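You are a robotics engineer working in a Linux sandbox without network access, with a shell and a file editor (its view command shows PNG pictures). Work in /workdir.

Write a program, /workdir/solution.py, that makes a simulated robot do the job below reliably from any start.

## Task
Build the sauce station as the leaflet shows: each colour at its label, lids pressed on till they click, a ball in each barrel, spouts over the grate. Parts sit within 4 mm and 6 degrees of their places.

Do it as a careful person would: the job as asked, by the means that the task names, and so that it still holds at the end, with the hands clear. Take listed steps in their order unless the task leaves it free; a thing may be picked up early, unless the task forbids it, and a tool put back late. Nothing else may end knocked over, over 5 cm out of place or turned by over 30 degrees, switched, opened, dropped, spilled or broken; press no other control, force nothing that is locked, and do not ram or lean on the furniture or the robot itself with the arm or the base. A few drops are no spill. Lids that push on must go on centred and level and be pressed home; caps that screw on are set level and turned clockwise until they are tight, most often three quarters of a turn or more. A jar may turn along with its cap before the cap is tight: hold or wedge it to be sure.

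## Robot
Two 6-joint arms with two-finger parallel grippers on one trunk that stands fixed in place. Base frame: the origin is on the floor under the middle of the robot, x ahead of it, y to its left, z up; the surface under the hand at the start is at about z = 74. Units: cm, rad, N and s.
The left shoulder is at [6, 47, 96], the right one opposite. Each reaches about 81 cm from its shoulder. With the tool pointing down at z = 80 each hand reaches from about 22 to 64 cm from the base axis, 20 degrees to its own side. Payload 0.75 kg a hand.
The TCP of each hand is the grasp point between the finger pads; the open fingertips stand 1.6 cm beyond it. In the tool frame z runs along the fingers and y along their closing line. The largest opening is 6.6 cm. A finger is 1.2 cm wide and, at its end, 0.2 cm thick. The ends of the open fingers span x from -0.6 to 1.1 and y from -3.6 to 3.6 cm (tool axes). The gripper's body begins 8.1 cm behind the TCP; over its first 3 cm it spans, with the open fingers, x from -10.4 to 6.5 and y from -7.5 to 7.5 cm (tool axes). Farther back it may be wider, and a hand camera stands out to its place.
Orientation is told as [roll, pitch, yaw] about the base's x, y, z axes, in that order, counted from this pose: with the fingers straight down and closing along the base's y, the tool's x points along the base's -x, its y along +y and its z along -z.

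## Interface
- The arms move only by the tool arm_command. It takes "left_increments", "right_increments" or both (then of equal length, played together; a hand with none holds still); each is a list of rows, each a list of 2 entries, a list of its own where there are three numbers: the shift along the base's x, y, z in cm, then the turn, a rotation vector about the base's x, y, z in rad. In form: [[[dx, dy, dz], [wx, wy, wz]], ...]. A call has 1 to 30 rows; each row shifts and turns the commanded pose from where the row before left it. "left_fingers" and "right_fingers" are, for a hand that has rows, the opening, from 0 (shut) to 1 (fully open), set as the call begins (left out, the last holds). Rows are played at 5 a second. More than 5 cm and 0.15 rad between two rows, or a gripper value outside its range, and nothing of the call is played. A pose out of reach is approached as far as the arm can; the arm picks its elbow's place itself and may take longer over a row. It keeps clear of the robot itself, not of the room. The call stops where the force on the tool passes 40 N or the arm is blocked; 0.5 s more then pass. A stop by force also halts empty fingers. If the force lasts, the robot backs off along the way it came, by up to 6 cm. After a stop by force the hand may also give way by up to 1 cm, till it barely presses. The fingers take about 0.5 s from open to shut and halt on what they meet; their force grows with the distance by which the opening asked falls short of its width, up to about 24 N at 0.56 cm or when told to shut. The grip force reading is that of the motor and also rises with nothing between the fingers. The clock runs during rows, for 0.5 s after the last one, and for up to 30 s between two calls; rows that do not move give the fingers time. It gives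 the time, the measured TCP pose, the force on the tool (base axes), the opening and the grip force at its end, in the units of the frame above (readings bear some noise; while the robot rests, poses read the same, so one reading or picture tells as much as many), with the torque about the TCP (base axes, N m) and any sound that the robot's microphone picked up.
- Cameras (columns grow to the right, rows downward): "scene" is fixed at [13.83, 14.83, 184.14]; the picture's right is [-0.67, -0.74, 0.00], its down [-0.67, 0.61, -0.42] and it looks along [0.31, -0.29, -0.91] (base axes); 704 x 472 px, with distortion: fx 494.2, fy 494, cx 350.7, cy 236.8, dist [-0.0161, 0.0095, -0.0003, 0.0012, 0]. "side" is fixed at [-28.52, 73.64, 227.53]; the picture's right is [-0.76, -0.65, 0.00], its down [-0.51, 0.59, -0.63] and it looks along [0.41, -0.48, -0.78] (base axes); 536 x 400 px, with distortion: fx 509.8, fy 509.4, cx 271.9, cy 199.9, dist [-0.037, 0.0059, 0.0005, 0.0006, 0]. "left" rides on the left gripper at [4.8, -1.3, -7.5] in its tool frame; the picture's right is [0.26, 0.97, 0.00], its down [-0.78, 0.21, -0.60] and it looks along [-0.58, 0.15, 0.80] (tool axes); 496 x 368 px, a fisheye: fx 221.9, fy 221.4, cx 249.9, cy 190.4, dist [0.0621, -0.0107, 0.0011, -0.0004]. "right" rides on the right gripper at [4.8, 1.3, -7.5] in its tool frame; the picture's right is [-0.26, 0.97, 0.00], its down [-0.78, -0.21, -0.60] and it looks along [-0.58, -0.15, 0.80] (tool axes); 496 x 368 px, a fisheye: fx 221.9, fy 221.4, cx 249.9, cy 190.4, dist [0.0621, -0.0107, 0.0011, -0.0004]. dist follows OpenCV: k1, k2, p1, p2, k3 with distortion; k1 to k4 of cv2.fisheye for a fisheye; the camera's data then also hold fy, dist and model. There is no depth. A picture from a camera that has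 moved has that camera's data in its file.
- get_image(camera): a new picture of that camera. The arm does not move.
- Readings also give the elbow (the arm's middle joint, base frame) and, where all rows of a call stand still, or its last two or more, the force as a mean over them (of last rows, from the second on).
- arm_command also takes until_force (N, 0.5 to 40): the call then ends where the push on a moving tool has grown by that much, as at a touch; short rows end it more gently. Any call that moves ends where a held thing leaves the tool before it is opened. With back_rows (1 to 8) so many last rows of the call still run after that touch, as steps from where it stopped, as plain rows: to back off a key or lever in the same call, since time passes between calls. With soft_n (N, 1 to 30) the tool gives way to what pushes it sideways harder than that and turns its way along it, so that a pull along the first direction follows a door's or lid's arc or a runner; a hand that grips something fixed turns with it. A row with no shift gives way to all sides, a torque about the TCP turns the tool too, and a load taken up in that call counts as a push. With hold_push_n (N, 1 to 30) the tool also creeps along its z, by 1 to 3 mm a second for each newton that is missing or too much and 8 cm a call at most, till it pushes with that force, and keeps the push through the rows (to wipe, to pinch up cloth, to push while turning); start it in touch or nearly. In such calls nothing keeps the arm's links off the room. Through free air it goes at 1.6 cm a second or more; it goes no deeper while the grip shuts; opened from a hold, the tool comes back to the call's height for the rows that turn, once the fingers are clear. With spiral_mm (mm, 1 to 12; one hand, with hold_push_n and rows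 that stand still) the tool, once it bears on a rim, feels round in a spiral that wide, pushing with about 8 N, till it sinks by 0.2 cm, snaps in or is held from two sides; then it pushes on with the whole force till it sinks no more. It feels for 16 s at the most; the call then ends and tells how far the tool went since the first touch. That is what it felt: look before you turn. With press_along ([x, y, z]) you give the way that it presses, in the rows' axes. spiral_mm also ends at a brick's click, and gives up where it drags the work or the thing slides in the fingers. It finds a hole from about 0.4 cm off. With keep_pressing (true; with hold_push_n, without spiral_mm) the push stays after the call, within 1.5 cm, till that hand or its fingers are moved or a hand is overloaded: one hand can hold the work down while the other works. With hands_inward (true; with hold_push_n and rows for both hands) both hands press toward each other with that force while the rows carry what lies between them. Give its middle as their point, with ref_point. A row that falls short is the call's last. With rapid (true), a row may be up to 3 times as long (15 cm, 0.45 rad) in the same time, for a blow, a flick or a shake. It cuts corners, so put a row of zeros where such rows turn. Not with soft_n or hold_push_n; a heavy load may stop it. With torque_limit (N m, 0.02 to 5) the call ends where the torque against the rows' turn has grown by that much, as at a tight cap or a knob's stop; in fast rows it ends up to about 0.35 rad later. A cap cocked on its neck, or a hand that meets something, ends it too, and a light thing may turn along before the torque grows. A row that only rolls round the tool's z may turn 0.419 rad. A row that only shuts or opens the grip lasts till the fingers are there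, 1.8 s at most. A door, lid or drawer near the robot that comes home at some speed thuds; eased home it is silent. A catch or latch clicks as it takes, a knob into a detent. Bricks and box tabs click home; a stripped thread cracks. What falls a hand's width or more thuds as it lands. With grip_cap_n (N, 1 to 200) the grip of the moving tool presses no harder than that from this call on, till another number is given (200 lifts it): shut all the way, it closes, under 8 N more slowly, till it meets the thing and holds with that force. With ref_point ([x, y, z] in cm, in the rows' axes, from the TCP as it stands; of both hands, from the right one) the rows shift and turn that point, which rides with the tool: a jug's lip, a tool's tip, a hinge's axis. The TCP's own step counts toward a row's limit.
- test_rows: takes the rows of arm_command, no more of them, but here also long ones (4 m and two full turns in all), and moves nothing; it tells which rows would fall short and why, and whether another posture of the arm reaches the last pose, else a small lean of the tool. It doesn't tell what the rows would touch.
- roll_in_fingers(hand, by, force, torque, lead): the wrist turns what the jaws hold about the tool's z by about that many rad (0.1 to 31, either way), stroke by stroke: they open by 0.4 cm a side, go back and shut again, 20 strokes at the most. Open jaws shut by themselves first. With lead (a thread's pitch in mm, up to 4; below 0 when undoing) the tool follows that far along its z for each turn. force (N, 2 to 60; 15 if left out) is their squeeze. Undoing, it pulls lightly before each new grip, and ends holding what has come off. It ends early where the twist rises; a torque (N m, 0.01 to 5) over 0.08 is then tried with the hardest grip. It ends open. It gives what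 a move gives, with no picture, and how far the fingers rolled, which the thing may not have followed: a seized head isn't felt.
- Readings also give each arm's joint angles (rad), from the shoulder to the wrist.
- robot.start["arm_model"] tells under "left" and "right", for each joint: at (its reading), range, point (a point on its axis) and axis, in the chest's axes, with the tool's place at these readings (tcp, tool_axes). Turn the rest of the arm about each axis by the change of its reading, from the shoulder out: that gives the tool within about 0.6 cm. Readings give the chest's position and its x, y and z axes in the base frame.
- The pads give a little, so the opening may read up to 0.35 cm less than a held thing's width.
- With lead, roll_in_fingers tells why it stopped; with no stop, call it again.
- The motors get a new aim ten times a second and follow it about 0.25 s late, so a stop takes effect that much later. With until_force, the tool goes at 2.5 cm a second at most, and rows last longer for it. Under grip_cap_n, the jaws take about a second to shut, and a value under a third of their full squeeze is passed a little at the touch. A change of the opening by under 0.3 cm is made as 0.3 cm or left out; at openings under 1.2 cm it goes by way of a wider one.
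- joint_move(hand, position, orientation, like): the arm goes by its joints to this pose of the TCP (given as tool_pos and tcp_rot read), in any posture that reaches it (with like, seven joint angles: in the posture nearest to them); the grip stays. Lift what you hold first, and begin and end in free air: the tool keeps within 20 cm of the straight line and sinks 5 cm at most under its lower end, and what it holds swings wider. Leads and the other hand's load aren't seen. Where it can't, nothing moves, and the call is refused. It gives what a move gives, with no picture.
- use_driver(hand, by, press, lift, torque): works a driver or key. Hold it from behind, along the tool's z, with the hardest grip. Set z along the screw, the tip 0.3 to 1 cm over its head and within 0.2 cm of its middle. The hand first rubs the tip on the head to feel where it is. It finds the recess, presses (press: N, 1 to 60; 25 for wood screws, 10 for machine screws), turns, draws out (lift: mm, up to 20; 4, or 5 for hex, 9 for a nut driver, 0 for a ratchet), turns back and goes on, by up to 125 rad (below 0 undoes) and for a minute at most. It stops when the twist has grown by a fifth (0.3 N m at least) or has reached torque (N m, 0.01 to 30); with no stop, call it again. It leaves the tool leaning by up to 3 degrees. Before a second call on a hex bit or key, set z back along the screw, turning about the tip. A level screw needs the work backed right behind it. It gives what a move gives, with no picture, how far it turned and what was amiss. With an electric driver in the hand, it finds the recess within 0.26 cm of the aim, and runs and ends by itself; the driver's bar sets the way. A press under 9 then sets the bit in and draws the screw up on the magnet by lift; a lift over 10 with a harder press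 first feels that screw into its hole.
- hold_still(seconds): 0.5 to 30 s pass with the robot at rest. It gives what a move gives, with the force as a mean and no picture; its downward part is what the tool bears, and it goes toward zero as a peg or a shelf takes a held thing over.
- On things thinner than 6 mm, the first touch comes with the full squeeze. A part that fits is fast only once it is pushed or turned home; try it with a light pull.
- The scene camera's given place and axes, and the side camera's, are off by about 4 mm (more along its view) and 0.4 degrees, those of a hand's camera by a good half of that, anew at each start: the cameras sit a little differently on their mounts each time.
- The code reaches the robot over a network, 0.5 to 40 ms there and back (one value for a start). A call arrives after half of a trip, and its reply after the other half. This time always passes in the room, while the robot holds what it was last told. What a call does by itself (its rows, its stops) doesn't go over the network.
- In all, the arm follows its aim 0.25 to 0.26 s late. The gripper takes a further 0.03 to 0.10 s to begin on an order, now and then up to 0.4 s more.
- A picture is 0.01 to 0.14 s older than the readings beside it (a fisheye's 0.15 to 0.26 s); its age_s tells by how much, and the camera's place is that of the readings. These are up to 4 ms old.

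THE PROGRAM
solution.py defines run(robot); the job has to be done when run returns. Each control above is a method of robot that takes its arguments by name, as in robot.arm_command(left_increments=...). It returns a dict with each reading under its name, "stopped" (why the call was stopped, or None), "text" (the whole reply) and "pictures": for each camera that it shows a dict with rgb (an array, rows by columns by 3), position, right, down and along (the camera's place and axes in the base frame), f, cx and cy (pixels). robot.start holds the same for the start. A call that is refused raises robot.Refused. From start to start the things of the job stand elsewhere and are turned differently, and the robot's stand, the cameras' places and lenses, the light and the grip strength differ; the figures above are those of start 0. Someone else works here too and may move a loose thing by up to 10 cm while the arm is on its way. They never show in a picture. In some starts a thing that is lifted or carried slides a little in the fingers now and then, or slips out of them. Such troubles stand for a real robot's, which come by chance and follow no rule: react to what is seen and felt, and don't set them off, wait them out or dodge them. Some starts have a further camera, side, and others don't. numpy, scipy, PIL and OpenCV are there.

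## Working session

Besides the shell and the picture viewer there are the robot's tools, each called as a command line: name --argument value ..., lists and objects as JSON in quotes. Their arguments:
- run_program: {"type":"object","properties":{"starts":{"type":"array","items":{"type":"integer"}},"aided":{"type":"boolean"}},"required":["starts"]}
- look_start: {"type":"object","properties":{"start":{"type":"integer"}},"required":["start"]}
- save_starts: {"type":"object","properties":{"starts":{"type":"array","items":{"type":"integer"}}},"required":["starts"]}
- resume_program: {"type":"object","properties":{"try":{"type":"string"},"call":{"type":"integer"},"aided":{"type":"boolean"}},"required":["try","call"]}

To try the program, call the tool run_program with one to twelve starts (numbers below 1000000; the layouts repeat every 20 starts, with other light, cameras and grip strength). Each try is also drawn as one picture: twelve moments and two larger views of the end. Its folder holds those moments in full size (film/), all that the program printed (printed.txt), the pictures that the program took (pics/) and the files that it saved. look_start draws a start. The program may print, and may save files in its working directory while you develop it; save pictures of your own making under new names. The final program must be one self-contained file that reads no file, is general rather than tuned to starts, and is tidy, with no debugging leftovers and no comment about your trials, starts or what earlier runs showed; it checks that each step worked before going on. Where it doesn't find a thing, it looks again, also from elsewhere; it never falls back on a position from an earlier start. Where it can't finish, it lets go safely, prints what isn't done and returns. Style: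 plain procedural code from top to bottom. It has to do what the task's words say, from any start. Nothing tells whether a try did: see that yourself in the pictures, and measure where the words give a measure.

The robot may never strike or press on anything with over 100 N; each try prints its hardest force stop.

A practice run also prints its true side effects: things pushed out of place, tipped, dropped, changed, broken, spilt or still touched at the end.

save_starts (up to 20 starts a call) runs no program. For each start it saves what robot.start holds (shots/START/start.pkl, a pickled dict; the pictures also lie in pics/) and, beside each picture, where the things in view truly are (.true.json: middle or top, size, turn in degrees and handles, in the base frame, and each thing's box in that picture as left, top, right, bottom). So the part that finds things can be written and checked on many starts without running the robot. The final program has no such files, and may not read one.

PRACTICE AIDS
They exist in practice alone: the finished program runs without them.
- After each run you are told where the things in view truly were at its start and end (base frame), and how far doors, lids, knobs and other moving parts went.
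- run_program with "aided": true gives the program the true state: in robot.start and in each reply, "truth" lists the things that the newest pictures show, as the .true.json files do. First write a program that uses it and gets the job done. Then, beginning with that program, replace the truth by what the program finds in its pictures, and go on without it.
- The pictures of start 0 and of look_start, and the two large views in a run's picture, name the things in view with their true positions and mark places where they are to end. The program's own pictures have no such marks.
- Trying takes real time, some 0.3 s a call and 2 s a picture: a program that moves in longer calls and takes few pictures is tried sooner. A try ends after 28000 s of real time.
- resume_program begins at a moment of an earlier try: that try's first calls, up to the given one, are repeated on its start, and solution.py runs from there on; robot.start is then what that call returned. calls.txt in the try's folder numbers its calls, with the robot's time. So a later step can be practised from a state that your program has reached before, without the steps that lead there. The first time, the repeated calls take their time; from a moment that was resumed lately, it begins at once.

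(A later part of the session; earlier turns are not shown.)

```bash
cd /workdir && cat src/i_job.py | head -330
```

```text
# ---------------------------------------------------------------- building

STEPS = (("grate", "right"), ("jar", "left"), ("lid", "left"), ("barrel", "right"),
         ("ball", "left"), ("spring", "right"), ("plunger", "right"))
# What a part goes into, the height of that thing's mouth, and how far the part's foot sinks below it.
SEATS = {"grate": ("station", APRON_TOP, APRON_TOP - RECESS_FLOOR), "jar": ("station", BLOCK_TOP, BLOCK_TOP - HOLE_FLOOR),
         "lid": ("jar", JAR_TOP, LID_RIM), "barrel": ("lid", LID_TOP, FLANGE_LOW), "ball": ("barrel", BARREL_TOP, -0.15),
         "spring": ("barrel", BARREL_TOP, BARREL_TOP - FLANGE_HIGH),
         "plunger": ("barrel", BARREL_TOP, BARREL_TOP - FLANGE_HIGH - SPRING_TOP + HEAD_LOW)}
GRATE_ROLL, PRESS_WIDTH, PRESS_TIP = 0.28, 3.9, np.array([0.75, 0, FINGERTIP])


def seat(kind, hole):
    """The thing that a part goes into, and the middle of its mouth in that thing's frame."""
    base, height, _ = SEATS[kind]
    if base != "station":
        return BUILT[base, hole], np.array([0, 0, height])
    return base, np.array([(hole - 1) * HOLE_PITCH, HOLE_Y if kind == "jar" else (RECESS_FRONT + RECESS_BACK) / 2, height])


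def over_seat(kind, hole, gap, turn=0.0):
    """A part's pose with its foot so far above the mouth; the grate is rolled away from the block."""
    base, mouth = seat(kind, hole)
    frame = flat_pose(*(apply(where(base), mouth) + (0, 0, gap)), yaw_of(where("station")))
    if kind == "grate":
        frame = frame @ pose((0, -GRATE_Y, 0.2), spin(0, GRATE_ROLL)) @ pose((0, GRATE_Y, 0))
    return frame @ flat_pose(0, 0, 0, turn)


def sink_of(name):
    """How far a held part is lowered into its seat; fingers on a plunger's rod have to stop over the spring."""
    return SEATS[NODES[name]["kind"]][2] - (HEAD_LOW - ROD_GRIP[0] + 1.2) * by_rod(name)


def hover_gap(kind):
    return 4.2 if kind == "plunger" else 2.0


def offset(name, hole, gap):
    """How far a part's foot is from where it should be at this height over the mouth."""
    return where(name)[:3, 3] - over_seat(NODES[name]["kind"], hole, gap)[:3, 3]


def tool_for(name, frame):
    return frame @ inverse(NODES[name]["pose"])


def holds(hand, name):
    """Whether the fingers stand as they do round this part; on a ball's seat ring they stand a little wider."""
    kind = NODES[name]["kind"]
    return -0.6 < ARMS[hand]["width"] - grip_of(name)[2] < (-0.05 if kind == "ball" else 0.4)


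def set_loose(name, frame):
    put(name, "table", inverse(where("table")) @ frame, resting_spread(NODES[name]["kind"], frame))


def set_seated(name, hole):
    kind = NODES[name]["kind"]
    base, mouth = seat(kind, hole)
    put(name, base, flat_pose(*(mouth - (0, 0, SEATS[kind][2])), yaw_of(inverse(where(base)) @ where(name))),
        spread(0.12, 0.15, 1, 4 * (kind in YAW_STEPS)))


def let_fall(name):
    """Notes that a part is loose again, probably under where it last was."""
    frame = where(name)
    set_loose(name, flat_pose(*frame[:2, 3], ground(frame[None, :3, 3])[0], yaw_of(frame)))


def seek(robot, hand, name):
    """Looks for a loose part round its last place, and then from several sides wherever the fixed camera suggests."""
    kind, scene = NODES[name]["kind"], overview(robot)
    sides = ((hand, 1.1, 24, 0), (hand, 0.8, 28, 0.7), (OTHER[hand], 0.8, 28, 0), (hand, 0.9, 24, -0.7))
    if name in TAKEN_FROM:
        CHANGES[name] = new_edges(scene, name)
    for attempt in range(3):
        if attempt == 2:
            CHANGES.pop(name, None)
        if attempt:
            search(CHANGES.get(name, scene), name, where("station")[:3, 3], 45, LEAST_MATCH[kind] - 0.1, fallen=True)
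            NODES[name]["sure"] = False
        for eye, down, distance, aside in sides if attempt else sides[:2]:
            place = apply(where(name), middle_of(kind))
            view = show(robot, eye, place[None], down, distance, bearing(eye, place) + aside)
            if view:
                review(view)
                if search(view, name, place, 16, LEAST_MATCH[kind] + 0.08, fallen=True) or NODES[name]["sure"]:
                    return
        TRIED.append(where(name))
    raise Mishap(f"the {kind} cannot be found")


def stages(kind, hole):
    """A part's seat, and after it the free seats in which the part can wait for a new grip or for the other hand."""
    spare = [other for other in range(3) if other != hole and (kind, other) not in BUILT and kind not in ("grate", "ball")]
    return [hole] + sorted(spare, key=lambda other: abs(other - hole))


def choose_grip(usual, name, hole):
    """The hand for a part, and that hand's pose in the part's frame."""
    kind = NODES[name]["kind"]
    for stage, hand in product(stages(kind, hole), (usual, OTHER[usual])):
        hold, cost = plan_grip(hand, name, over_seat(kind, stage, -sink_of(name)), sink_of(name) + hover_gap(kind))
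        note("plan", name, hand, cost, np.degrees(np.pi - lean_of(hold)), stage)  #dev
        if np.isfinite(cost):
            return hand, hold
    NODES[name]["sure"] = False
    raise Mishap(f"the {kind} is out of reach")


def make_way(robot, hand, joints):
    """Takes the other hand home if it stands near this posture."""
    if clearances(hand, [joints, raised(hand, joints, 6)])[OTHER[hand]].min() < 3:
        travel(robot, OTHER[hand], home(OTHER[hand]))


def reach_for(robot, hand, name, hold):
    """Brings the open fingers over a part and checks it there; gives the tool's pose for the grip."""
    kind, planned = NODES[name]["kind"], where(name)
    above = apply(planned, SHAPES[kind]["edges"][:, :3])[:, 2].max() - apply(planned @ hold, (0, 0, grip_of(name)[1]))[2] + 2.2
    ready = raised(hand, posture(hand, planned @ hold), above + 3)
    make_way(robot, hand, ready)
    travel(robot, hand, ready, FULL_WIDTH)
    sync(robot, hand)
    for last in (False, True):
        view = look(robot, hand)
        review(view)
        note("before", name, match(view, name))  #dev
        NODES[name]["sure"], frame = shows(view, name), where(name)
        if kind not in ("grate", "plunger"):
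            frame = frame @ flat_pose(0, 0, 0, -yaw_of(inverse(planned) @ frame))
        moved = np.linalg.norm((frame - planned)[:3, 3]) > 2 or np.linalg.norm(turn_between(planned, frame)) > 0.2
        expect(NODES[name]["sure"] and not moved, f"the {kind} is not where it was")
        if not last:
            glide(robot, hand, shifted(frame @ hold, (0, 0, above)), width=opening(name, 1.2))
    settle(robot, hand, shifted(frame @ hold, (0, 0, above)), (0, 0, 0), 0.2, 0.6)
    return frame @ hold


def close_on(robot, hand, name, goal):
    """Lowers the fingers round a part and shuts them; higher up again where they meet a ball's seat ring."""
    kind = NODES[name]["kind"]
    glide(robot, hand, goal, 0.9, opening(name, 0.8))
    note("down", (where(hand) - goal)[:3, 3])  #dev
    expect(np.linalg.norm((where(hand) - goal)[:3, 3]) < 1.1, f"the fingers do not get round the {kind}")
    for lift in (0, 0.15, 0.3):
        settle(robot, hand, shifted(goal, (0, 0, lift)), (0, 0, 0), 0.12, 0.09 if kind == "ball" else 0.22)
        note("at grip", (inverse(goal) @ where(hand))[:3, 3])  #dev
        expect(np.linalg.norm((where(hand) - goal)[:3, 3]) < 0.55, f"the fingers do not get round the {kind}")
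        play(robot, hand, [], 0, rest=6)
        note("grip", kind, ARMS[hand]["width"])  #dev
        if holds(hand, name) or kind != "ball" or ARMS[hand]["width"] < BALL_R:
            break
        play(robot, hand, [], opening(name, 0.6), rest=4)
    NODES[name]["sure"] = False
    expect(holds(hand, name), f"the fingers missed the {kind}")


def fetch(robot, usual, name, hole, colour):
    """Takes a part from where it is and lifts it clear."""
    kind = NODES[name]["kind"]
    TRIED.append(where(name))
    hand, hold = choose_grip(usual, name, hole)
    goal = reach_for(robot, hand, name, hold)
    expect(colour is None or by_colour(kind)[colour] == name, f"the {kind} has another colour")
    close_on(robot, hand, name, goal)
    TAKEN_FROM[name], held = where(name), inverse(where(hand)) @ where(name)
    CHANGES.pop(name, None)
    put(name, hand, shifted(held, (0, -apply(held, (0, 0, grip_of(name)[0]))[1], 0)), spread(0.15, 0.12, 0, 0))
    swing(name, 5 if has_fallen(name) else 1.5)
    rise(robot, hand, max(6, way_out(name)))
    unsettle("jar tray" if kind in ("jar", "lid", "ball") else "pump tray", 0.2)
    view = look(robot, hand)
    note("lifted", name, match(view, name), ARMS[hand]["width"])  #dev
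    expect(holds(hand, name), f"the {kind} slipped out")
    if kind != "ball" and (match(view, name) or 1) < 0.2:
        glide(robot, hand, goal, 0.6, free=False)
        let_go(robot, hand, name)
        raise Mishap(f"what the fingers hold does not look like the {kind}")


def way_out(name):
    """How far a held part has to rise to be clear of any seat that it may be in."""
    kind = NODES[name]["kind"]
    feet = np.array([over_seat(kind, hole, 0)[:3, 3] for hole in range(3)
                     if SEATS[kind][0] == "station" or (SEATS[kind][0], hole) in BUILT])
    near = feet[np.linalg.norm((feet - where(name)[:3, 3])[:, :2], axis=1) < 3]
    return near[0, 2] + hover_gap(kind) - where(name)[2, 3] if len(near) else 0


def let_go(robot, hand, name):
    """Opens the fingers, and draws them out from under the head of a plunger that they have held by its rod."""
    under_head = by_rod(name) and not lies(where(name))
    play(robot, hand, [], opening(name, 1.5 if under_head else 0.4), rest=4)
    set_loose(name, where(name))
    if under_head:
        glide(robot, hand, shifted(where(hand), -3 * unit(where(hand)[:3, 2] * (1, 1, 0))), 0.6, free=False)


def watch(robot, hand, frame, name, postures):
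    """Has the other hand look at a held part's foot as it will be in this pose, clear of these postures."""
    sights = np.r_[ring(grip_of(name)[2] / 2, 0, 10)[:, :3], ring(0.8, 1.5, 6)[:, :3]]
    show(robot, OTHER[hand], apply(frame, sights), 0.55, 17, None, postures)


def put_back(robot, hand, name):
    """Sets a held part down where it was taken from."""
    above = shifted(TAKEN_FROM[name], (0, 0, SOCKET_TOP + 0.5))
    postures = [posture(hand, tool_for(name, frame)) for frame in (above, TAKEN_FROM[name])]
    watch(robot, hand, above, name, postures + [raised(hand, postures[0], 4)])
    travel(robot, hand, raised(hand, postures[0], 2))
    unsettle(name, 0.5)
    for _ in range(3):
        for camera in HANDS:
            look(robot, camera)
        settle(robot, hand, tool_for(name, above), NODES[name]["pose"][:3, 3], 0.08, 0.5)
    glide(robot, hand, tool_for(name, TAKEN_FROM[name]), 0.5, free=False)
    expect(where(name)[2, 3] - TAKEN_FROM[name][2, 3] < 1.0, f"the {NODES[name]['kind']} cannot be put back")
    let_go(robot, hand, name)
    rise(robot, hand, 6)


def line_up(robot, hand, name, hole, turn):
    """Brings a held part to just over its seat, under the eyes of both hands."""
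    kind = NODES[name]["kind"]
    loosen(name, spread(0.08, 0.08, 0, 0))
    swing(name, 2)
    if ("jar", hole) in BUILT:
        loosen(BUILT["jar", hole], spread(0.05, 0, 0.12, 0))
    for attempt in range(7):
        views = [look(robot, camera) for camera in (OTHER[hand], hand)]
        miss, lean = offset(name, hole, 0.5), turn_between(where(name), over_seat(kind, hole, 0, turn))
        note("align", miss, np.degrees(lean), [match(view, name) for view in views], [match(view, "station") for view in views])  #dev
        expect(holds(hand, name), f"the {kind} slipped out")
        expect(any(shows(view, "station") for view in views), "the station is not where it was")
        if kind != "ball" and not any(shows(view, name) for view in views):
            unsettle(name, 2)
        elif attempt and np.hypot(*miss[:2]) < 0.07 + 0.02 * attempt and abs(miss[2]) < 0.45 and np.hypot(*lean[:2]) < 0.04:
            return
        else:
            if np.hypot(*miss[:2]) > 0.5 and miss[2] > 0.5:
                glide(robot, hand, tool_for(name, over_seat(kind, hole, 0.5 + miss[2], turn)), 0.8)
            settle(robot, hand, tool_for(name, over_seat(kind, hole, 0.5, turn)), NODES[name]["pose"][:3, 3], 0.06)
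    raise Mishap(f"the {kind} cannot be lined up")


def lower(robot, hand, name, hole, turn):
    """Lowers a part into its seat in stages, and checks at each that it has not caught."""
    kind, sink = NODES[name]["kind"], sink_of(name)
    for depth, step in [(1.2, 0.4), (sink, 0.8)] if sink > 2 else [(sink, 0.3)]:
        beyond = 0.25 if depth == sink and kind != "ball" else 0
        glide(robot, hand, tool_for(name, over_seat(kind, hole, -depth - beyond, turn)), step, free=False)
        loosen(name, spread(0.03, 0.2, 0, 0))
        swing(name, 0.5)
        look(robot, OTHER[hand])
        miss = offset(name, hole, -depth)
        note("lowered", depth, miss, np.degrees(lean_of(where(name))))  #dev
        expect(holds(hand, name), f"the {kind} slipped out")
        expect(miss[2] < (0.45 if depth == sink else 0.8) and np.hypot(*miss[:2]) < (0.9 if sink > 1 else 0.45),
               f"the {kind} does not go in")


def inspect(robot, name):
    """Whether a part is seen in or at its seat; looks from other sides and more widely before it says no."""
    top = apply(where(name), [(0, 0, SHAPES[NODES[name]["kind"]]["edges"][:, 2].max())])
    for aside in (None, 0.6, -0.6, 0):
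        for eye in HANDS:
            view = look(robot, eye) if aside is None else show(robot, eye, top, 0.8, 20, bearing(eye, top[0]) + aside)
            if view and NODES[name]["kind"] == "plunger" and turn_to_fit(view, name):
                observe(view)
            note("inspect", name, eye, view and match(view, name))  #dev
            NODES[name]["sure"] |= bool(view and shows(view, name, 0.03))
        if NODES[name]["sure"]:
            return True
        if aside:
            unsettle(name, 1.5)
    return False


def sits_right(name, hole):
    """Whether a part is believed to be in its seat, level and turned the right way."""
    kind, frame = NODES[name]["kind"], where(name)
    base, mouth = seat(kind, hole)
    miss = frame[:3, 3] - apply(where(base), mouth - (0, 0, SEATS[kind][2]))
    yaw = wrap(yaw_of(frame) - yaw_of(where("station")))
    note("placed", name, miss, np.degrees(lean_of(frame)), np.degrees(yaw))  #dev
    return (np.hypot(*miss[:2]) < 0.4 and abs(miss[2]) < (0.45 if kind == "lid" else 0.35)
            and lean_of(frame) < 0.09 and (kind != "plunger" or abs(yaw) < 0.065))


def unseat(name):
    """Notes that a part has to be taken up again from where it is."""
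    set_loose(name, where(name))
    NODES[name]["sure"] = True


def turn_ball(hand, name, hole):
    """A ball has no axis, so the hand may hold it over its seat at any tilt."""
    tilts = np.radians(np.arange(0, 81, 5))
    grips = [grip_on(name, tilt, azimuth) for tilt in tilts for azimuth in AROUND]
    costs = posture_costs(hand, over_seat("ball", hole, 0.15) @ grips, opening(name, 0.4), (0, 1.5, 3))
    turn = grips[(costs + 2 * np.repeat(tilts, len(AROUND)) ** 2).argmin()][:3, :3].T
    put(name, hand, pose(apply(NODES[name]["pose"], (0, 0, BALL_R)) - BALL_R * turn[:, 2], turn), spread(0.05, 0.05, 0, 0))


def choose_seat(hand, name, hole):
    """The seat that a held part can reach, and its best turn there; a plunger that goes in askew is set right afterwards."""
    kind, sink = NODES[name]["kind"], sink_of(name)
    turns = np.array([0, np.pi]) if kind == "grate" else AROUND
    for stage in stages(kind, hole):
        costs = posture_costs(hand, [tool_for(name, over_seat(kind, stage, -sink, turn)) for turn in turns], opening(name, 0.4),
                              (0, 2.5, sink + hover_gap(kind)), has_fallen(name))
        if kind == "plunger":
            costs += np.where(abs(np.sin(turns)) > 0.9, np.inf, (6 if by_rod(name) else 30) * (turns != 0) + wrap(turns) ** 2)
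        note("place", name, stage, costs.min(), np.degrees(turns[costs.argmin()]))  #dev
        if np.isfinite(costs.min()):
            return stage, turns[costs.argmin()]
    raise Mishap(f"the {kind}'s seat is out of reach")


def build_in(robot, hand, name, wanted):
    """Carries a held part to its seat, lines it up, lowers it, lets go and checks it."""
    kind = NODES[name]["kind"]
    if kind == "ball":
        turn_ball(hand, name, wanted)
    hole, turn = choose_seat(hand, name, wanted)
    gaps = (0.5, hover_gap(kind), -sink_of(name))
```

```bash
cd /workdir && cat src/i_job.py | tail -n +331
```

```text
    postures = [posture(hand, tool_for(name, over_seat(kind, hole, gap, turn))) for gap in gaps]
    watch(robot, hand, over_seat(kind, hole, 0.5), name, postures + [raised(hand, postures[2], 6)])
    travel(robot, hand, posture(hand, tool_for(name, over_seat(kind, hole, hover_gap(kind), turn))))
    line_up(robot, hand, name, hole, turn)
    lower(robot, hand, name, hole, turn)
    let_go(robot, hand, name)
    set_seated(name, hole)
    unsettle("station", 0.1)
    rise(robot, hand, 4)
    rise(robot, hand, 2, FULL_WIDTH)
    confirm(robot, name, hole)
    if hole != wanted:
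        unseat(BUILT.pop((kind, hole)))
        raise Mishap(f"the {kind} has only got as far as a nearer seat")


def confirm(robot, name, hole):
    """Counts a part as built in if it is seen to sit right, and as loose if not."""
    kind = NODES[name]["kind"]
    BUILT.pop((kind, hole), None)
    if not (ball_inside(robot, name, hole) if kind == "ball" else inspect(robot, name)):
        let_fall(name)
        raise Mishap(f"the {kind} is not in its seat")
    if kind != "ball" and not sits_right(name, hole):
        unseat(name)
        raise Mishap(f"the {kind} does not sit right")
    BUILT[kind, hole] = name


def dark_disc(view, barrel):
    """Whether a dark disc of a ball's size shows at the bottom of a barrel, whose bare floor is light."""
    shifts = np.array([[(x, y, 0)] for x, y in product(np.linspace(-0.3, 0.3, 7), repeat=2)])
    rims = [project(view, apply(relative(view, barrel)[0], shifts + ring(r, BALL_SEAT, 24)[:, :3])) for r in (0.6, 1.0)]
    inside, outside = (sample(view["rgb"].astype(np.float32), rim).mean(2) + 1 for rim in rims)
    note("bore", match(view, barrel), np.percentile(outside / inside, 20, axis=1).max(), " ".join(HEARD))  #dev
    return np.percentile(outside / inside, 20, axis=1).max() > 1.095


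def ball_inside(robot, name, hole):
    """Looks straight down a barrel, and counts this ball as built in if one lies there."""
    barrel = BUILT["barrel", hole]
    for hand in HANDS:
        travel(robot, OTHER[hand], home(OTHER[hand]))
        joints = overhead(hand, apply(where(barrel), (0, 0, BARREL_TOP)))
        if joints is not None:
            travel(robot, hand, joints, FULL_WIDTH)
            view = look(robot, hand)
            if shows(view, barrel) and dark_disc(view, barrel):
                put(name, barrel, flat_pose(0, 0, BALL_SEAT - BALL_R), np.zeros(6))
                NODES[name]["lost"], BUILT["ball", hole] = True, name
                return True
    return False


def choose_press(top):
    """The hand that best presses on a point, and its turn."""
    for hand in HANDS:
        turns = [tool_turn(bearing(hand, top) + aside, tilt) for aside in (0, -0.3, 0.3) for tilt in TILTS[2:]]
        tools = [pose(top + (0, 0, 0.3) - turn @ PRESS_TIP, turn) for turn in turns]
        costs = posture_costs(hand, tools, PRESS_WIDTH, (0, 2.5, 4)) + [2 * (np.pi - lean_of(turn)) ** 2 for turn in turns]
        if np.isfinite(costs.min()):
            return hand, turns[costs.argmin()]
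    raise Mishap("the lid is out of reach")


def press_lid(robot, name):
    """Presses on a lid with both fingertips, harder and harder, until it clicks."""
    top = apply(where(name), (0, 0, LID_TOP))
    hand, turn = choose_press(top)
    arm, ready = ARMS[hand], posture(hand, pose(top + (0, 0, 2.5) - turn @ PRESS_TIP, turn))
    make_way(robot, hand, ready)
    travel(robot, hand, ready, PRESS_WIDTH)
    expect(any([shows(look(robot, camera), name) for camera in HANDS]), "the lid is not where it was")
    top = apply(where(name), (0, 0, LID_TOP))
    settle(robot, hand, pose(top + (0, 0, 0.5) - turn @ PRESS_TIP, turn), PRESS_TIP, 0.12)
    touch = posture(hand, pose(top - turn @ PRESS_TIP, turn))
    torque = joint_torques(hand, touch, top, (0, 0, -1))
    rest = touch - expected_lag(hand, touch, np.sign(torque))
    for force in (3, 9, 15, 21, 27):
        play(robot, hand, np.linspace(arm["aim"], rest + force * torque / STIFFNESS, 5)[1:])
        slide = apply(where(hand), PRESS_TIP) - top
        note("press", force, slide, arm["force"], " ".join(HEARD))  #dev
        if "snap" in HEARD and force > 12 or np.linalg.norm(slide) > 1.0:
            break
    play(robot, hand, np.linspace(arm["aim"], rest, 6)[1:])
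    unsettle("station", 0.2)
    rise(robot, hand, 4)
    expect("snap" in HEARD, "the lid does not click")


def recover(robot):
    """Takes the hands clear after a mishap, and notes what they have lost."""
    for hand in HANDS:
        for name in carried(hand):
            unsettle(name)
            if not holds(hand, name):
                let_fall(name)
        if not carried(hand) and ARMS[hand]["width"] < FULL_WIDTH - 0.3:
            play(robot, hand, [], min(ARMS[hand]["width"] + 1.0, FULL_WIDTH), rest=3)
        rise(robot, hand, max([3] + [way_out(name) for name in carried(hand)]))
    for name in FURNITURE:
        unsettle(name, 0.3)
    for (kind, _), name in BUILT.items():
        if kind == "jar":
            loosen(name, spread(0.07, 0, 0.2, 0))


def part_for(hand, kind, hole, colour):
    """The part for a seat: the one that is in it or in a hand, else the one of this colour or the handiest."""
    if (kind, hole) in BUILT or in_hand():
        return BUILT.get((kind, hole)) or in_hand()[0]
    if colour:
        expect(is_loose(by_colour(kind)[colour]), f"there is no {colour} {kind} left")
        return by_colour(kind)[colour]
    loose = [name for name in things() if NODES[name]["kind"] == kind and is_loose(name)]
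    seated = {name: 40 if np.hypot(*offset(name, hole, 0)[:2]) < 3 else 10 for name in loose if way_out(name) > 0}
    return min(loose, key=lambda name: min(plan_grip(hand, name, over_seat(kind, hole, 0), 3)[1], 30)
               + 20 * (not NODES[name]["sure"]) - seated.get(name, 0))


def assemble(robot, usual, kind, hole, colour):
    """Puts one part into its seat; after a mishap it goes on from what it then sees, and after three with a new grip."""
    name, trouble, failures_in_hand = None, None, 0
    HEARD.clear()
    TRIED.clear()
    for _ in range(12):
        try:
            if trouble:
                was_held = name in in_hand()
                recover(robot)
                failures_in_hand = failures_in_hand + 1 if in_hand() else 0
                if "station" in str(trouble):
                    find_station(robot, OTHER[usual])
                if failures_in_hand >= 3:
                    put_back(robot, NODES[in_hand()[0]]["parent"], in_hand()[0])
                if kind == "ball" and name in TAKEN_FROM and not in_hand() and ball_inside(robot, name, hole):
                    return
                if kind != "ball" and was_held and is_loose(name) and np.hypot(*offset(name, hole, 0)[:2]) < 1.5:
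                    set_seated(name, hole)
                    confirm(robot, name, hole)
                if name and colour is None and is_loose(name) and not NODES[name]["sure"]:
                    with suppress(Mishap):
                        seek(robot, usual, name)
            name = part_for(usual, kind, hole, colour)
            if is_loose(name):
                if not NODES[name]["sure"]:
                    seek(robot, usual, name)
                fetch(robot, usual, name, hole, colour)
            if (kind, hole) not in BUILT:
                build_in(robot, NODES[name]["parent"], name, hole)
            if kind == "lid":
                press_lid(robot, name)
            return
        except Mishap as mishap:
            note("MISHAP", name, mishap)  #dev
            print("mishap", _Proxy.calls, name, str(mishap)[:90].replace("stopped in ", "").split(";")[0])  #dev
            trouble = mishap
    raise trouble


def find_furniture(robot):
    """Finds the jar tray on the left, the pump tray on the right and the station between them."""
    areas = {"jar tray": (38, 22, TABLE_Z), "pump tray": (45, -34, TABLE_Z), "station": (48, -4, TABLE_Z)}
    for name, centre in areas.items():
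        put(name, "table", flat_pose(*centre[:2]), STANDING[name], name)
        NODES[name]["lost"] = True
    view = photograph(robot, "scene")
    for name, centre in areas.items():
        search(view, name, np.array(centre), 25, 0.3)
    if things():
        observe(view)
    for name, hand, down in product(areas, HANDS, (1.1, 0.8)):
        joints = viewpoint(hand, np.array([areas[name]]), down, 44) if NODES[name]["lost"] else None
        if joints is not None:
            travel(robot, hand, joints)
            search(photograph(robot, hand), name, np.array(areas[name]), 30, LEAST_MATCH[name])
            travel(robot, hand, home(hand))
    for name in areas:
        expect(name in things(), f"the {name} cannot be found")


def survey(robot):
    """Finds the trays, the station and the parts."""
    for hand in HANDS:
        sync(robot, hand)
        follow(robot, hand, swing_path(ARMS[hand]["joints"], home(hand)), FULL_WIDTH)
    find_furniture(robot)
    lay_out_kit()
    for hand, tray, middle in (("left", "jar tray", (0, 10, 3)), ("right", "pump tray", (3, 3, 5))):
        target = apply(where(tray), [middle])
        for down, aside in ((1.1, 0), (0.8, 0.5 if hand == "left" else -0.5)):
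            view = show(robot, hand, target, down, 32, bearing(hand, target[0]) + aside)
            if view:
                review(view)
        travel(robot, hand, home(hand))


def read_labels(robot):
    """The colour that each hole's label asks for."""
    for hand, aside in product(("right", "left"), (0, 0.5, -0.5)):
        if all(f"label {hole}" in HUES for hole in range(3)):
            break
        show(robot, hand, apply(where("station"), [(x, BLOCK_FRONT - 0.2, 5) for x in (-9, 0, 9)]), 0.6, 26,
             yaw_of(where("station")) + np.pi / 2 + aside)
    expect(sum(f"label {hole}" in HUES for hole in range(3)) >= 2, "the labels cannot be read")
    return {int(label[-1]): colour for colour, label in by_colour("label").items()}


def holes_for(kind, hand):
    """The holes in the order in which a hand does them, the farthest first."""
    if kind == "grate":
        return [1]
    return sorted(range(3), key=lambda hole: -np.linalg.norm(over_seat("jar", hole, 0)[:3, 3] - SHOULDER[hand]))


def check_spouts(robot, labels):
    """Looks at the plungers once more, as a hand at one may have brushed another, and sets right any that has turned."""
    for hole in holes_for("plunger", "right"):
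        name = BUILT["plunger", hole]
        travel(robot, "left", home("left"))
        loosen(name, spread(0.02, 0.05, 0.2, 3))
        NODES[name]["sure"] = False
        show(robot, "right", apply(where(name), [(0, y, SPOUT_Z) for y in (0, -3, -6)]), 1.0, 20)
        try:
            confirm(robot, name, hole)
        except Mishap as mishap:
            print("mishap", _Proxy.calls, name, mishap)  #dev
            assemble(robot, "right", "plunger", hole, labels[hole])


def withdraw(robot):
    """Sets down whatever is still held and takes both hands clear."""
    for name in in_hand():
        with suppress(Mishap):
            put_back(robot, NODES[name]["parent"], name)
    for hand in HANDS * 2:
        with suppress(Mishap):
            travel(robot, hand, home(hand), None if carried(hand) else FULL_WIDTH)


def run(robot):
    begin(robot.start)
    to_do = [kind for kind, _ in STEPS]
    try:
        survey(robot)
        bring_station_near(robot)
        labels = read_labels(robot)
        note(labels)  #dev
        for kind, hand in STEPS:
            EARLIER.update(overview(robot))
            for hole in holes_for(kind, hand):
                assemble(robot, hand, kind, hole, labels[hole] if kind in ("jar", "lid", "plunger") else None)
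            if kind == "plunger":
                check_spouts(robot, labels)
            to_do.remove(kind)
        print("The sauce station is built.")
    except (Mishap, robot.Refused) as trouble:
        print(f"Stopped because {trouble}. Steps not done: {', '.join(to_do)}.")
    withdraw(robot)
```

```bash
cd /workdir && cat src/g_plan.py; cat tmp/g12.py; cat tmp/g2.py; cat tmp/g10.py
```

```text
# ---------------------------------------------------------------- planning

# Where a part is held: the height on the part, the depth along the fingers, and the part's width there.
GRIPS = {"grate": (1.3, 1.05, 2 * GRATE_Y), "jar": (8.4, 0.3, 2 * JAR_R), "lid": (1.2, 0.9, 2 * LID_R),
         "barrel": (11.4, 0.9, 2 * NECK_R), "ball": (BALL_R, 1.3, 2 * BALL_R),
         "spring": (3.6, 0.6, 2 * (COIL_R + WIRE_R)), "plunger": (8.5, 0.7, 2 * HEAD_R)}
ROD_GRIP, FINGER_MIDDLE = (5.8, 0.9, 2 * ROD_R), 0.3
TILTS, AROUND = np.radians(np.arange(0, 56, 5)), np.radians(np.arange(0, 360, 10))
SIDE_TILTS = np.radians(np.r_[-110:-39:10, 40:111:10])
# The leaflet behind the pump tray and the wall beside it, in that tray's frame.
SHAPES["surroundings"] = shape([line((0, 0, 0), (0, 0, 1), 1)], [((-20, 24, 0), (25, 55, 12)), ((-20, 28, 0), (25, 55, 32)),
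                                                                ((29, -15, 0), (60, 55, 99))])


def true_pose(hand, joints):
    return forward(hand, joints + NODES[hand + " joints"]["pose"])[0] @ NODES[hand]["pose"]


def loaded_balls(hand, postures, width=None, loaded=True):
    """For each posture the arm, the gripper and what it carries, as balls."""
    balls = np.array([robot_balls(hand, joints, width) for joints in postures])
    for name in carried(hand) if loaded else ():
        edges = SHAPES[NODES[name]["kind"]]["edges"][::4]
        load = [np.c_[apply(true_pose(hand, joints) @ NODES[name]["pose"], edges[:, :3]), edges[:, 6]] for joints in postures]
        balls = np.concatenate([balls, load], 1)
    return balls


def clearances(hand, postures, width=None, partner=None, loaded=True):
    """For each obstacle, how near each posture comes to it; partner holds the other arm's postures."""
    balls = loaded_balls(hand, postures, width, loaded)
    middles, sizes, held = balls[..., :3], balls[..., 3], in_hand()
    gaps = {"table": (middles[..., 2] - sizes).min(1) - where("table")[2, 3] - TRAY_FLOOR}
    solids = [(name, NODES[name]["kind"], name) for name in things() if name not in held]
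    for name, kind, frame in solids + [("surroundings", "surroundings", "pump tray")]:
        gaps[name] = (distance_to(kind, apply(inverse(where(frame)), middles)) - sizes).min(1)
    others = loaded_balls(OTHER[hand], partner or [ARMS[OTHER[hand]]["joints"]]).reshape(-1, 4)
    gaps[OTHER[hand]] = np.array([(cdist(row[:, :3], others[:, :3]) - row[:, 3:] - others[:, 3]).min() for row in balls]) - 2
    return gaps


def least(gaps):
    return np.min(list(gaps.values()), 0)


def strain(joints):
    """A cost that grows as the arm nears the ends of its range."""
    room = np.minimum(joints - JOINT_LOW, JOINT_HIGH - joints)
    return 2 * (np.maximum(1 - room / (0.3, 0.2, 0.35, 0.5, 0.35, 0.5), 0) ** 2).sum() + 0.25 * joints[3] ** 2


def raised(hand, joints, height):
    """The posture with the tool higher, and drawn in where the arm would not reach."""
    tool = true_pose(hand, joints)
    inward = unit((SHOULDER[hand] - tool[:3, 3]) * (1, 1, 0))
    for back in np.linspace(0, 5, 26) ** 2:
        higher = joints_for(hand, shifted(tool, back * inward + (0, 0, height)))
        if higher is not None:
            return higher
    return joints


def rise(robot, hand, height, width=None):
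    parts = np.linspace(0, height, int(height) + 2)[1:]
    follow(robot, hand, [raised(hand, ARMS[hand]["joints"], part) for part in parts], width, free=False)


def route(hand, goal, width):
    """A path of the joints to a posture: up, across and down, as low as leaves room all the way."""
    start, best = ARMS[hand]["joints"], (-np.inf, None)
    ends = least(clearances(hand, [start, goal], width))
    for up, down in sorted(product((0, 4, 8, 13, 20), repeat=2), key=sum):
        first, last = raised(hand, start, up) if up else start, raised(hand, goal, down) if down else goal
        path = (swing_path(start, first, 2.2) if up else []) + swing_path(first, last)
        path += swing_path(last, goal, 2.2) if down else []
        places = np.array([forward(hand, joints)[0][:3, 3] for joints in path])
        aside = [np.linalg.norm((places - forward(hand, end)[0][:3, 3])[:, :2], axis=1) for end in (start, goal)]
        wanted = np.minimum(np.minimum(ends[0] + 0.3 * aside[0], ends[1] + 0.3 * aside[1]), 3) - 0.25
        spare = (least(clearances(hand, path, width)) - wanted).min()
        if spare > best[0]:
            best = (spare, path)
        if spare > 0:
            break
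    if best[0] < 0: note("tight route", hand, best[0], ends, {k: round(float(v.min()), 1) for k, v in clearances(hand, best[1], width).items() if v.min() < 1})  #dev
    return best[1]


def travel(robot, hand, goal, width=None):
    widest = None if width is None else max(width, ARMS[hand]["width"])
    follow(robot, hand, route(hand, goal, widest), width)


def home(hand):
    return joints_for(hand, pose(SHOULDER[hand] + (24, 3 * np.sign(SHOULDER[hand][1]), 10), tool_turn(0, 0.1)))


def has_fallen(name):
    """Whether a part lies on its side, or did so when it was taken."""
    return lies(TAKEN_FROM[name] if NODES[name]["parent"] in HANDS else where(name))


def by_rod(name):
    """Whether this is a plunger that has to be held by its rod: when it lies, the spout bars the way to its head."""
    return NODES[name]["kind"] == "plunger" and has_fallen(name)


def grip_of(name):
    return ROD_GRIP if by_rod(name) else GRIPS[NODES[name]["kind"]]


def grip_on(name, tilt, azimuth, along=0.0):
    """The tool's pose in a part's frame."""
    height, depth, _ = grip_of(name)
    turn = tool_turn(azimuth, tilt)
    return pose((along, 0, height) - turn @ (FINGER_MIDDLE, 0, depth), turn)


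def opening(name, room):
    return min(grip_of(name)[2] + 2 * room, FULL_WIDTH)


def posture_costs(hand, tools, width, lifts, any_way_round=False):
    """How awkward each tool pose is, with the way up from it; infinite where it cannot be had."""
    costs, postures, owners = np.full(len(tools), np.inf), [], []
    for index, tool in enumerate(tools):
        aside = wrap(np.arctan2(-tool[0, 1], tool[1, 1]) - bearing(hand, tool[:3, 3]))
        if abs(aside) >= 1.9 and not any_way_round:
            continue
        column = [joints_for(hand, shifted(tool, (0, 0, lift))) for lift in lifts]
        if all(joints is not None for joints in column):
            costs[index] = max(map(strain, column)) + 0.6 * min(abs(aside), 1.9) ** 2
            postures, owners = postures + column[:2], owners + [index] * 2
    if postures:
        gaps = clearances(hand, postures, width, [home(OTHER[hand])], loaded=False)
        crowding = sum(3 * np.maximum(1.4 - gap, 0) ** 2 * (0.3 if name == "table" else 1) for name, gap in gaps.items())
        np.add.at(costs, owners, np.where(least(gaps) < 0.02, np.inf, crowding) * np.tile((1, 0.3), len(owners) // 2))
    return costs


def plan_grip(hand, name, goal, headroom):
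    """The grip, in the part's frame, that suits both the part's place and its goal; with its cost."""
    kind, here, fallen = NODES[name]["kind"], where(name), has_fallen(name)
    tilts = SIDE_TILTS[abs(SIDE_TILTS) > 1.1 * by_rod(name)] if fallen else TILTS
    if kind == "grate":
        ways, around = np.array(list(product(TILTS - 0.35, (-2.5, -1.2, 0, 1.2, 2.5)))), (0, np.pi)
    else:
        ways, around = np.c_[tilts, 0 * tilts], AROUND
    grips = [grip_on(name, tilt, azimuth, along * np.cos(azimuth)) for tilt, along in ways for azimuth in around]
    picks, places = (posture_costs(hand, frame @ grips, opening(name, room), (0, 2.5, lift), fallen).reshape(len(ways), -1)
                     for frame, room, lift in ((here, 0.8, 5), (goal, 0.4, headroom)))
    if kind == "plunger" and not fallen:
        costs = picks + places + np.where(abs(np.sin(AROUND)) < 0.6, np.inf, 2 * np.cos(AROUND) ** 2)
    else:
        costs = picks if kind == "ball" else picks + places.min(1, keepdims=True)
    costs += ((abs(ways) - (0.4 * (kind not in ("grate", "ball")), 0)) ** 2 @ (12 if kind == "ball" else 2, 0.15))[:, None]
    return grips[costs.argmin()], costs.min()


def eye_pose(hand, target, azimuth, down, distance):
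    """The tool pose from which the hand's camera looks at a point from below the fingertips."""
    turn, ray = tool_turn(azimuth, 1.08 - down), spin(2, azimuth) @ (np.cos(down), 0, -np.sin(down))
    return pose(target - distance * ray - turn @ NODES[hand + " camera"]["pose"][:3, 3], turn)


def viewpoint(hand, points, down, distance, azimuth=None, partner=None):
    """The posture that best shows these points, from about so steeply, so far and in this direction."""
    target, options = points.mean(0), []
    azimuth = bearing(hand, target) if azimuth is None else azimuth
    for aside, steeper, farther in product(np.radians(np.arange(-60, 61, 15)), (-0.17, 0, 0.17, 0.35), (0, 4, 8, 14, 22)):
        way = bearing(hand, target) + aside
        tool = eye_pose(hand, target, way, down + steeper, distance + farther)
        joints = joints_for(hand, tool)
        if joints is not None:
            options.append((strain(joints) + 1.5 * wrap(way - azimuth) ** 2 + 8 * steeper ** 2 + 0.15 * farther, joints, tool))
    if not options:
        return None
    options.sort(key=lambda option: option[0])
    partner = (partner or []) + [ARMS[OTHER[hand]]["joints"]]
    gaps = least(clearances(hand, [joints for _, joints, _ in options], FULL_WIDTH, partner))
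    screen, best = robot_balls(OTHER[hand], partner[0]), (np.inf, None)
    for (cost, joints, tool), gap in zip(options, gaps):
        cost += 0.5 * max(3 - gap, 0) ** 2
        if gap > 1.2 and cost < best[0]:
            eye = apply(tool, NODES[hand + " camera"]["pose"][:3, 3])
            cost += 6 * (~unblocked(eye, points, np.full(len(points), ""), screen)).mean()
            best = min(best, (cost, joints), key=lambda pair: pair[0])
    return best[1]


def show(robot, hand, points, down, distance, azimuth=None, partner=None):
    """Takes a picture of these points from a good place; None if there is none."""
    joints = viewpoint(hand, points, down, distance, azimuth, partner)
    if joints is None:
        note("no viewpoint", hand)  #dev
        return None
    travel(robot, hand, joints, FULL_WIDTH)
    return look(robot, hand)


def overhead(hand, point):
    """The posture that has the hand's camera straight over a point and a free sight of it; None if there is none."""
    mount, options = NODES[hand + " camera"]["pose"], []
    balls = hand_balls(hand, FULL_WIDTH)
    ahead = balls[balls[:, 2] > mount[2, 3] + 1]
    for tilt, roll, height in product(1.2 * TILTS, np.radians(np.arange(-150, 151, 15)), (11, 14)):
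        turn = tool_turn(bearing(hand, point), tilt) @ spin(2, roll)
        joints = joints_for(hand, pose(point + (0, 0, height) - turn @ mount[:3, 3], turn))
        askew = np.pi - lean_of(turn @ mount[:3, :3])
        free_sight = (np.hypot(*turn[:2] @ (ahead[:, :3] - mount[:3, 3]).T) > ahead[:, 3] + 0.7).all()
        if joints is not None and askew < 0.68 and free_sight:
            options.append((strain(joints) + 3 * askew ** 2 + 0.2 * roll ** 2 + 0.2 * height, joints))
    gaps = least(clearances(hand, [joints for _, joints in options], FULL_WIDTH)) if options else []
    return min((option for option, gap in zip(options, gaps) if gap > 1.2), key=lambda option: option[0], default=(0, None))[1]


def overview(robot):
    """A picture of the scene camera with both hands out of the way."""
    for hand in HANDS:
        travel(robot, hand, home(hand))
    return photograph(robot, "scene")
import sys; sys.path.insert(0,'dev'); sys.path.insert(0,'tmp')
from g2 import *
D2=pickle.load(open('tmp/grates2.pkl','rb'))
along = np.arange(-22, 22, 0.1)
def lanes(view):
    L = [np.c_[SLOT_PITCH * along, 0 * along, 0 * along] + (0, y, PLATE_TOP) for y in (-1.85, 1.85, -1, -0.5, 0, 0.5, 1)]
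    points = apply(where("grate"), L)
    pixels = project(view, apply(inverse(where(view["camera"])), points))
    scale = abs((np.gradient(pixels[4], along, axis=0) * unit(pixels[1] - pixels[0])[:, ::-1]) @ (1, -1))
    seen = in_sight(view, np.vstack(points[:2]), np.full(2 * len(along), "grate")).reshape(2, -1).all(0)
    return np.log(sample(view["image"], pixels).mean(2) + 1), seen, scale
if __name__=='__main__':
  P=[lanes(load(d)) for d in D2]; pickle.dump(P,open('tmp/lanes.pkl','wb'))
  w=np.exp(2j*np.pi*along); ix=[220+10*k for k in range(8,16)]
  for nm in('absdiff','linear','dip'):
    T=[]
    for g,seen,sc in P:
        c,m=g[2:].mean(0),g[:2].mean(0); rp=lambda p:np.convolve(np.gradient(p)*w,np.ones(10),'same')
        if nm=='absdiff': dep=abs(rp(c))-abs(rp(m))
        elif nm=='linear': dep=abs(rp(c-m))
        else:
            p=c-m; dep=np.minimum(np.roll(p,5),np.roll(p,-5))-p; dep=np.max([np.roll(dep,k) for k in(-1,0,1)],0)
        k=np.arange(0,440,10); cl=k[seen[k]&(sc[k]>12)&(abs(along[k])<11.2)]
        T.append(dep[ix]/np.median(dep[cl]))
    print(nm); print(np.percentile(T,(0,2,10,50,90,98,100),axis=0))
  print(np.percentile([sc[ix] for g,s,sc in P],(0,10,50,100),axis=0))
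import sys; sys.path.insert(0,'dev')
from tools import *
D=pickle.load(open('tmp/grates.pkl','rb'))
def load(d):
    setstate(d['state']); p=dict(d['pic']); p['rgb']=cv2.imread(d['file'])[...,::-1].copy(); return prepare(p,d['cam'])
def strip(d,txt=''):
    v=load(d); x,y=np.meshgrid(np.arange(-18,18,.05),np.arange(-1.8,1.8,.08)); P=apply(where('grate'),np.dstack([x,y,x*0+GRATE_TOP]))
    im=sample(v['rgb'],project(v,apply(inverse(where(v['camera'])),P)))[...,::-1].copy()
    seen=in_sight(v,P[22].copy(),np.full(P.shape[1],'grate')); im[:3,~seen]=(255,0,255)
    for e in(-GRATE_X,GRATE_X): im[-8:,int((e+18)/.05)]=(0,255,0)
    cv2.putText(im,f"{d['run'][-3:]} {d['call']} {d['cam'][0]} {d['parent'][:4]} {txt}",(2,14),0,.4,(0,255,255),1); return im
if __name__=='__main__':
    a=int(sys.argv[1]); sheet([strip(d) for d in D[a:a+56]],2)
import sys; sys.path.insert(0,'dev'); sys.path.insert(0,'tmp')
from tools import *
# replay the check after placing: set_seated, then the two looks, with the new model
for d in sorted(glob.glob('runs/02[0234]_start*')):
    L=loadrun(d); G=[e for e in L['log'] if e['name']=='get_image']
    K=[i for i,e in enumerate(G) if e['state']['NODES'].get('grate',{}).get('parent')=='station']
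    if not K: continue
    tr=None
    for e in G:
        tt=e['reply'].get('truth',[]); s=[t for t in tt if 'station' in t['name']]; g=[t for t in tt if 'grate' in t['name']]
        if s and g: tr=apply(inverse(flat_pose(*s[0]['centre'][:2],74,np.radians(s[0]['yaw']))),g[0]['centre'])
    e=G[K[0]]; setstate(e['state']); BUILT.clear(); NODES['grate']['pose'][2,3]=lib.RECESS_FLOOR; out=[]
    class R:
        def get_image(s,camera):
            p=dict(s.e['reply']['pictures'][camera]); p['rgb']=cv2.imread(s.e['file'])[...,::-1].copy(); return {'pictures':{camera:p}}
    r=R()
    for e in G[K[0]:K[0]+2]:
        r.e=e; v=look(r,e['args']['camera']); p=NODES['grate']['pose']; out.append(f"{e['args']['camera'][0]} {p[:3,3]} {np.degrees(lean_of(p)):.1f} m{match(v,'grate') or 0:.2f} s{lib.slot_shift(v) is not None:d}")
    print(d[-3:],' | '.join(out),'' if tr is None else tr)
```

```bash
cd /workdir && cat dev/tools.py | head -80; cat tmp/g4.py; cat tmp/t3.py; cat dev/x_grate.py; cat dev/vgrate.py
```

```text
import sys,pickle,json,glob,copy,time,os
sys.path.insert(0,'/workdir/dev')
import numpy as np, cv2
import lib
from lib import *
np.set_printoptions(precision=2,suppress=True,linewidth=220)
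def rundir(r):
    return r if os.path.isdir(str(r)) else sorted(glob.glob(f'/workdir/runs/*_start{r}'))[-1]
def loadrun(r):
    d=rundir(r); L=pickle.load(open(d+'/log.pkl','rb')); L['dir']=d
    st=dict(L['start']); st['pictures']={}
    for c in('left','right','scene') if os.path.exists(d+'/pics/000_left.json') else ():
        p=json.load(open(f'{d}/pics/000_{c}.json')); p['rgb']=cv2.imread(f'{d}/pics/000_{c}.png')[...,::-1].copy(); st['pictures'][c]=p
    fs=sorted((f for f in glob.glob(d+'/pics/*.png') if '/000_' not in f),key=lambda f:int(os.path.basename(f).split('_')[0])); gs=[e for e in L['log'] if e['name']=='get_image']
    for e,f in zip(gs[::-1],fs[::-1]): e['file']=f
    L['start']=st; return L
def picture(L,e):
    c=e['args']['camera']; p=dict(e['reply']['pictures'][c]); p['rgb']=cv2.imread(e['file'])[...,::-1].copy(); return prepare(p,c)
def getstate(): return copy.deepcopy(dict(NODES=NODES,ARMS=ARMS,FILTER=FILTER))
def setstate(s):
    s=copy.deepcopy(s)
    for k,d in(('NODES',NODES),('ARMS',ARMS),('FILTER',FILTER)): d.clear(); d.update(s[k])
    lib.TRIED[:]=s.get('TRIED',s.get('EARLIER',{}).get('emptied',[])[-1:])
    for k in('BUILT','TAKEN_FROM','HUES'): getattr(lib,k).clear(); getattr(lib,k).update(s.get(k,{}))
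    FILTER['cov']=FILTER['cov'].astype(float)
def draw(view,names=None,s=2,crop=None,text=''):
    im=cv2.resize((255*(view['rgb'][...,::-1]/255.)**.7).astype(np.uint8),None,fx=s,fy=s,interpolation=cv2.INTER_CUBIC)
    own=NODES[view['camera']]['parent']; names=list(names or things())+([own] if own and ARMS[own]['width']>6.54 and not carried(own) else [])
    for n,e in visible_edges(view,names).items():
        px,nr,w,_=edge_rows(view,relative(view,n)[0],*e[:2]); off,wo=edge_offsets(view,px,nr,.7)
        for u,o,k in zip(px,off,wo): cv2.circle(im,tuple(np.round(((u+.5)*s-.5)*16).astype(int)),13,(0,255,0) if k>.1 and abs(o)<1.1 else (255,0,255),-1,cv2.LINE_AA,4)
    if crop is not None:
        c=(project(view,apply(inverse(where(view['camera'])),crop[0]))*s).astype(int); h=crop[1]; im=cv2.copyMakeBorder(im,2000,2000,2000,2000,0)[2000+c[1]-h:2000+c[1]+h,2000+c[0]-h:2000+c[0]+h]
    im=(im[::-1,::-1] if own else im).copy(); cv2.putText(im,text,(4,16),0,.55,(0,255,255),1); return im
def sheet(ims,cols,out='/workdir/tmp/a.png'):
    ims=[cv2.resize(i,ims[0].shape[1::-1]) for i in ims]
    while len(ims)%cols: ims.append(ims[0]*0)
    cv2.imwrite(out,np.vstack([np.hstack(ims[i:i+cols]) for i in range(0,len(ims),cols)]))
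def from_truth(T,sg=0.03):
    g=lambda n:sorted([t for t in T if n in t['name']],key=lambda t:-t['centre'][1])
    t=g('station')[0]; put('station','table',flat_pose(*t['centre'][:2],0,np.radians(t['yaw'])),spread(sg,0,0,.3),'station')
    for kind,n in(('jar tray','ball'),('pump tray','barrel')):
        b=np.array([t['centre'] for t in g(n)]); v=b[2]-b[0]
        if n=='barrel' and np.linalg.norm(b[0]+b[2]-2*b[1])>.5: b[2]=2*b[1]-b[0]; v=b[2]-b[0]
        put(kind,'table',flat_pose(*b.mean(0)[:2],0,np.arctan2(v[1],v[0])),spread(sg,0,0,.3),kind)
    def add(name,kind,tray,c,z,yaw,s): put(name,tray,inverse(where(tray))@flat_pose(c[0],c[1],z,np.radians(yaw)),s,kind)
    for i in range(3):
        add(f'jar {i}','jar','jar tray',g('jar')[i]['centre'],74.4,0,spread(.05,0,0,0))
        add(f'ball {i}','ball','jar tray',g('ball')[i]['centre'],75.22-lib.BALL_R,0,spread(.05,.05,0,0))
        put(f'lid {i}','jar tray',flat_pose((i-1)*8.4,9.5,.4),spread(1,0,0,0),'lid')
        add(f'barrel {i}','barrel','pump tray',g('barrel')[i]['centre'],74.4,0,spread(.08,0,1,0))
        add(f'spring {i}','spring','pump tray',g('spring')[i]['centre'],74.4,g('spring')[i]['yaw'],spread(.05,0,0,1))
        t=g('plunger')[i]; put(f'plunger {i}','pump tray',flat_pose((i-1)*6.6,13.7,.4),spread(.15,.05,2,3),'plunger')
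    put('grate','pump tray',flat_pose(13.9,3,.4,np.pi/2),spread(.6,0,0,2),'grate')
def replay(L,each=None,truth=True):
    begin(L['start']); first=True
    for e in L['log']:
        if e['name']!='get_image':
            old={h:ARMS[h]['joints'] for h in HANDS}; take_readings(e['reply'])
            for h in HANDS:
                d=40*np.linalg.norm(ARMS[h]['joints']-old[h])
                if d>.05: renew_slack(h,d)
        else:
            v=picture(L,e)
            if first and truth: from_truth(e['reply']['truth'])
            first=False; t=time.time(); v['report']=observe(v); v['dt']=time.time()-t
            if each: each(v,e)
def loadold(run,s):
    O=pickle.load(open(f'/workdir/runs/{run}_start{s}/log.pkl','rb')); T=json.load(open(f'/workdir/shots/{s}/pics/000_scene.true.json'))['things']; log=[]
    fs=sorted((f for f in glob.glob(f'/workdir/runs/{run}_start{s}/pics/*.png') if '/000_' not in f),key=lambda f:int(os.path.basename(f).split('_')[0]))
    for i,(tag,c,r,rd) in enumerate(O):
        log+=[dict(name='arm_command',reply=rd),dict(name='get_image',call=int(os.path.basename(fs[i])[:3]),args=dict(camera=c),file=fs[i],reply=dict(truth=T,pictures={c:{k:v for k,v in r['pictures'][c].items() if k!='rgb'}}))]
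    return dict(log=log,start=pickle.load(open(f'/workdir/shots/{s}/start.pkl','rb')))
def setdim(**k):
    for n,v in k.items(): setattr(lib,n,v)
    SHAPES.update(lib.make_shapes())
import sys; sys.path.insert(0,'dev')
from tools import *
L=loadrun('242'); G=[e for e in L['log'] if e['name']=='get_image']
e=[e for e in G if e['call']>55][0]; setstate(e['state']); print(e['call'],where('grate')[:3,3],np.degrees(yaw_of(where('grate'))))
name='grate'; hand='right'; goal=over_seat('grate',1,-sink_of(name))
ways=np.array(list(product(TILTS-0.35,(-2.5,-1.2,0,1.2,2.5)))); around=(0,np.pi)
grips=[grip_on(name,t,a,al*np.cos(a)) for t,al in ways for a in around]
for frame,room,lift in((where(name),.8,5),(goal,.4,2.3)):
    c=posture_costs(hand,frame@grips,opening(name,room),(0,2.5,lift)).reshape(len(TILTS),5,2)
    print(np.c_[np.degrees(TILTS-.35),c[...,0],c[...,1]])
for t in np.radians((-10,0,10,20,30)):
  for frame,room in((where(name),.8),(goal,.4)):
    for a in around:
        tool=frame@grip_on(name,t,a,0); aside=wrap(np.arctan2(-tool[0,1],tool[1,1])-bearing(hand,tool[:3,3]))
        if abs(aside)>1.9: continue
        j=joints_for(hand,tool)
        if j is None: print(round(np.degrees(t)),room,a,'unreachable',backward(hand,tool)); continue
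        g=clearances(hand,[j],opening(name,room),[home('left')],False); print(round(np.degrees(t)),room,round(aside,2),j,{k:round(float(v[0]),2) for k,v in g.items() if v[0]<1})
print(JOINT_LOW,JOINT_HIGH)
from mock import *
install(); lib.survey=lambda r:look_(r,0); lib.bring_station_near=lambda r:True; b=lib.begin; lib.begin=lambda s:None
def note(*a):
    if a[0]=='plan': print(f'{a[1][:2]}{a[1][-1]} {a[2][0]}{a[3]:.1f}/{a[4]:.0f}>{a[5]}',end=' ')
    if a[0] in('tight route','no viewpoint'): print(*[np.round(x,2) if not isinstance(x,(str,dict)) else x for x in a],end=' | ')
lib.note=note
for a in sys.argv[1:]:
    a=eval(a); layout(*a); print(a)
    m=Mock(); m.start=None; t=time.time(); run(m); print(round(time.time()-t),STAT)
STEPS = STEPS[:1]
from tools import *
# true pose of the grate in the station's frame, last time both were listed (aided runs)
for d in sorted(sum((glob.glob('/workdir/runs/'+a+'*/log.pkl') for a in sys.argv[1:]),[])):
    L=pickle.load(open(d,'rb')); st=None; last=None
    for e in L['log']:
        if e['name']!='get_image': continue
        tt=e['reply'].get('truth',[]); s=[t for t in tt if 'station' in t['name']]; g=[t for t in tt if 'grate' in t['name']]
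        if s and g: last=(s[0],g[0],e['call'])
    if last:
        st,t,c=last; p=apply(inverse(flat_pose(*st['centre'][:2],74,np.radians(st['yaw']))),t['centre'])
        print(d.split('/')[-2],c,p,t['tilt'],(t['yaw']-st['yaw']+90)%180-90,end=' | ')
```

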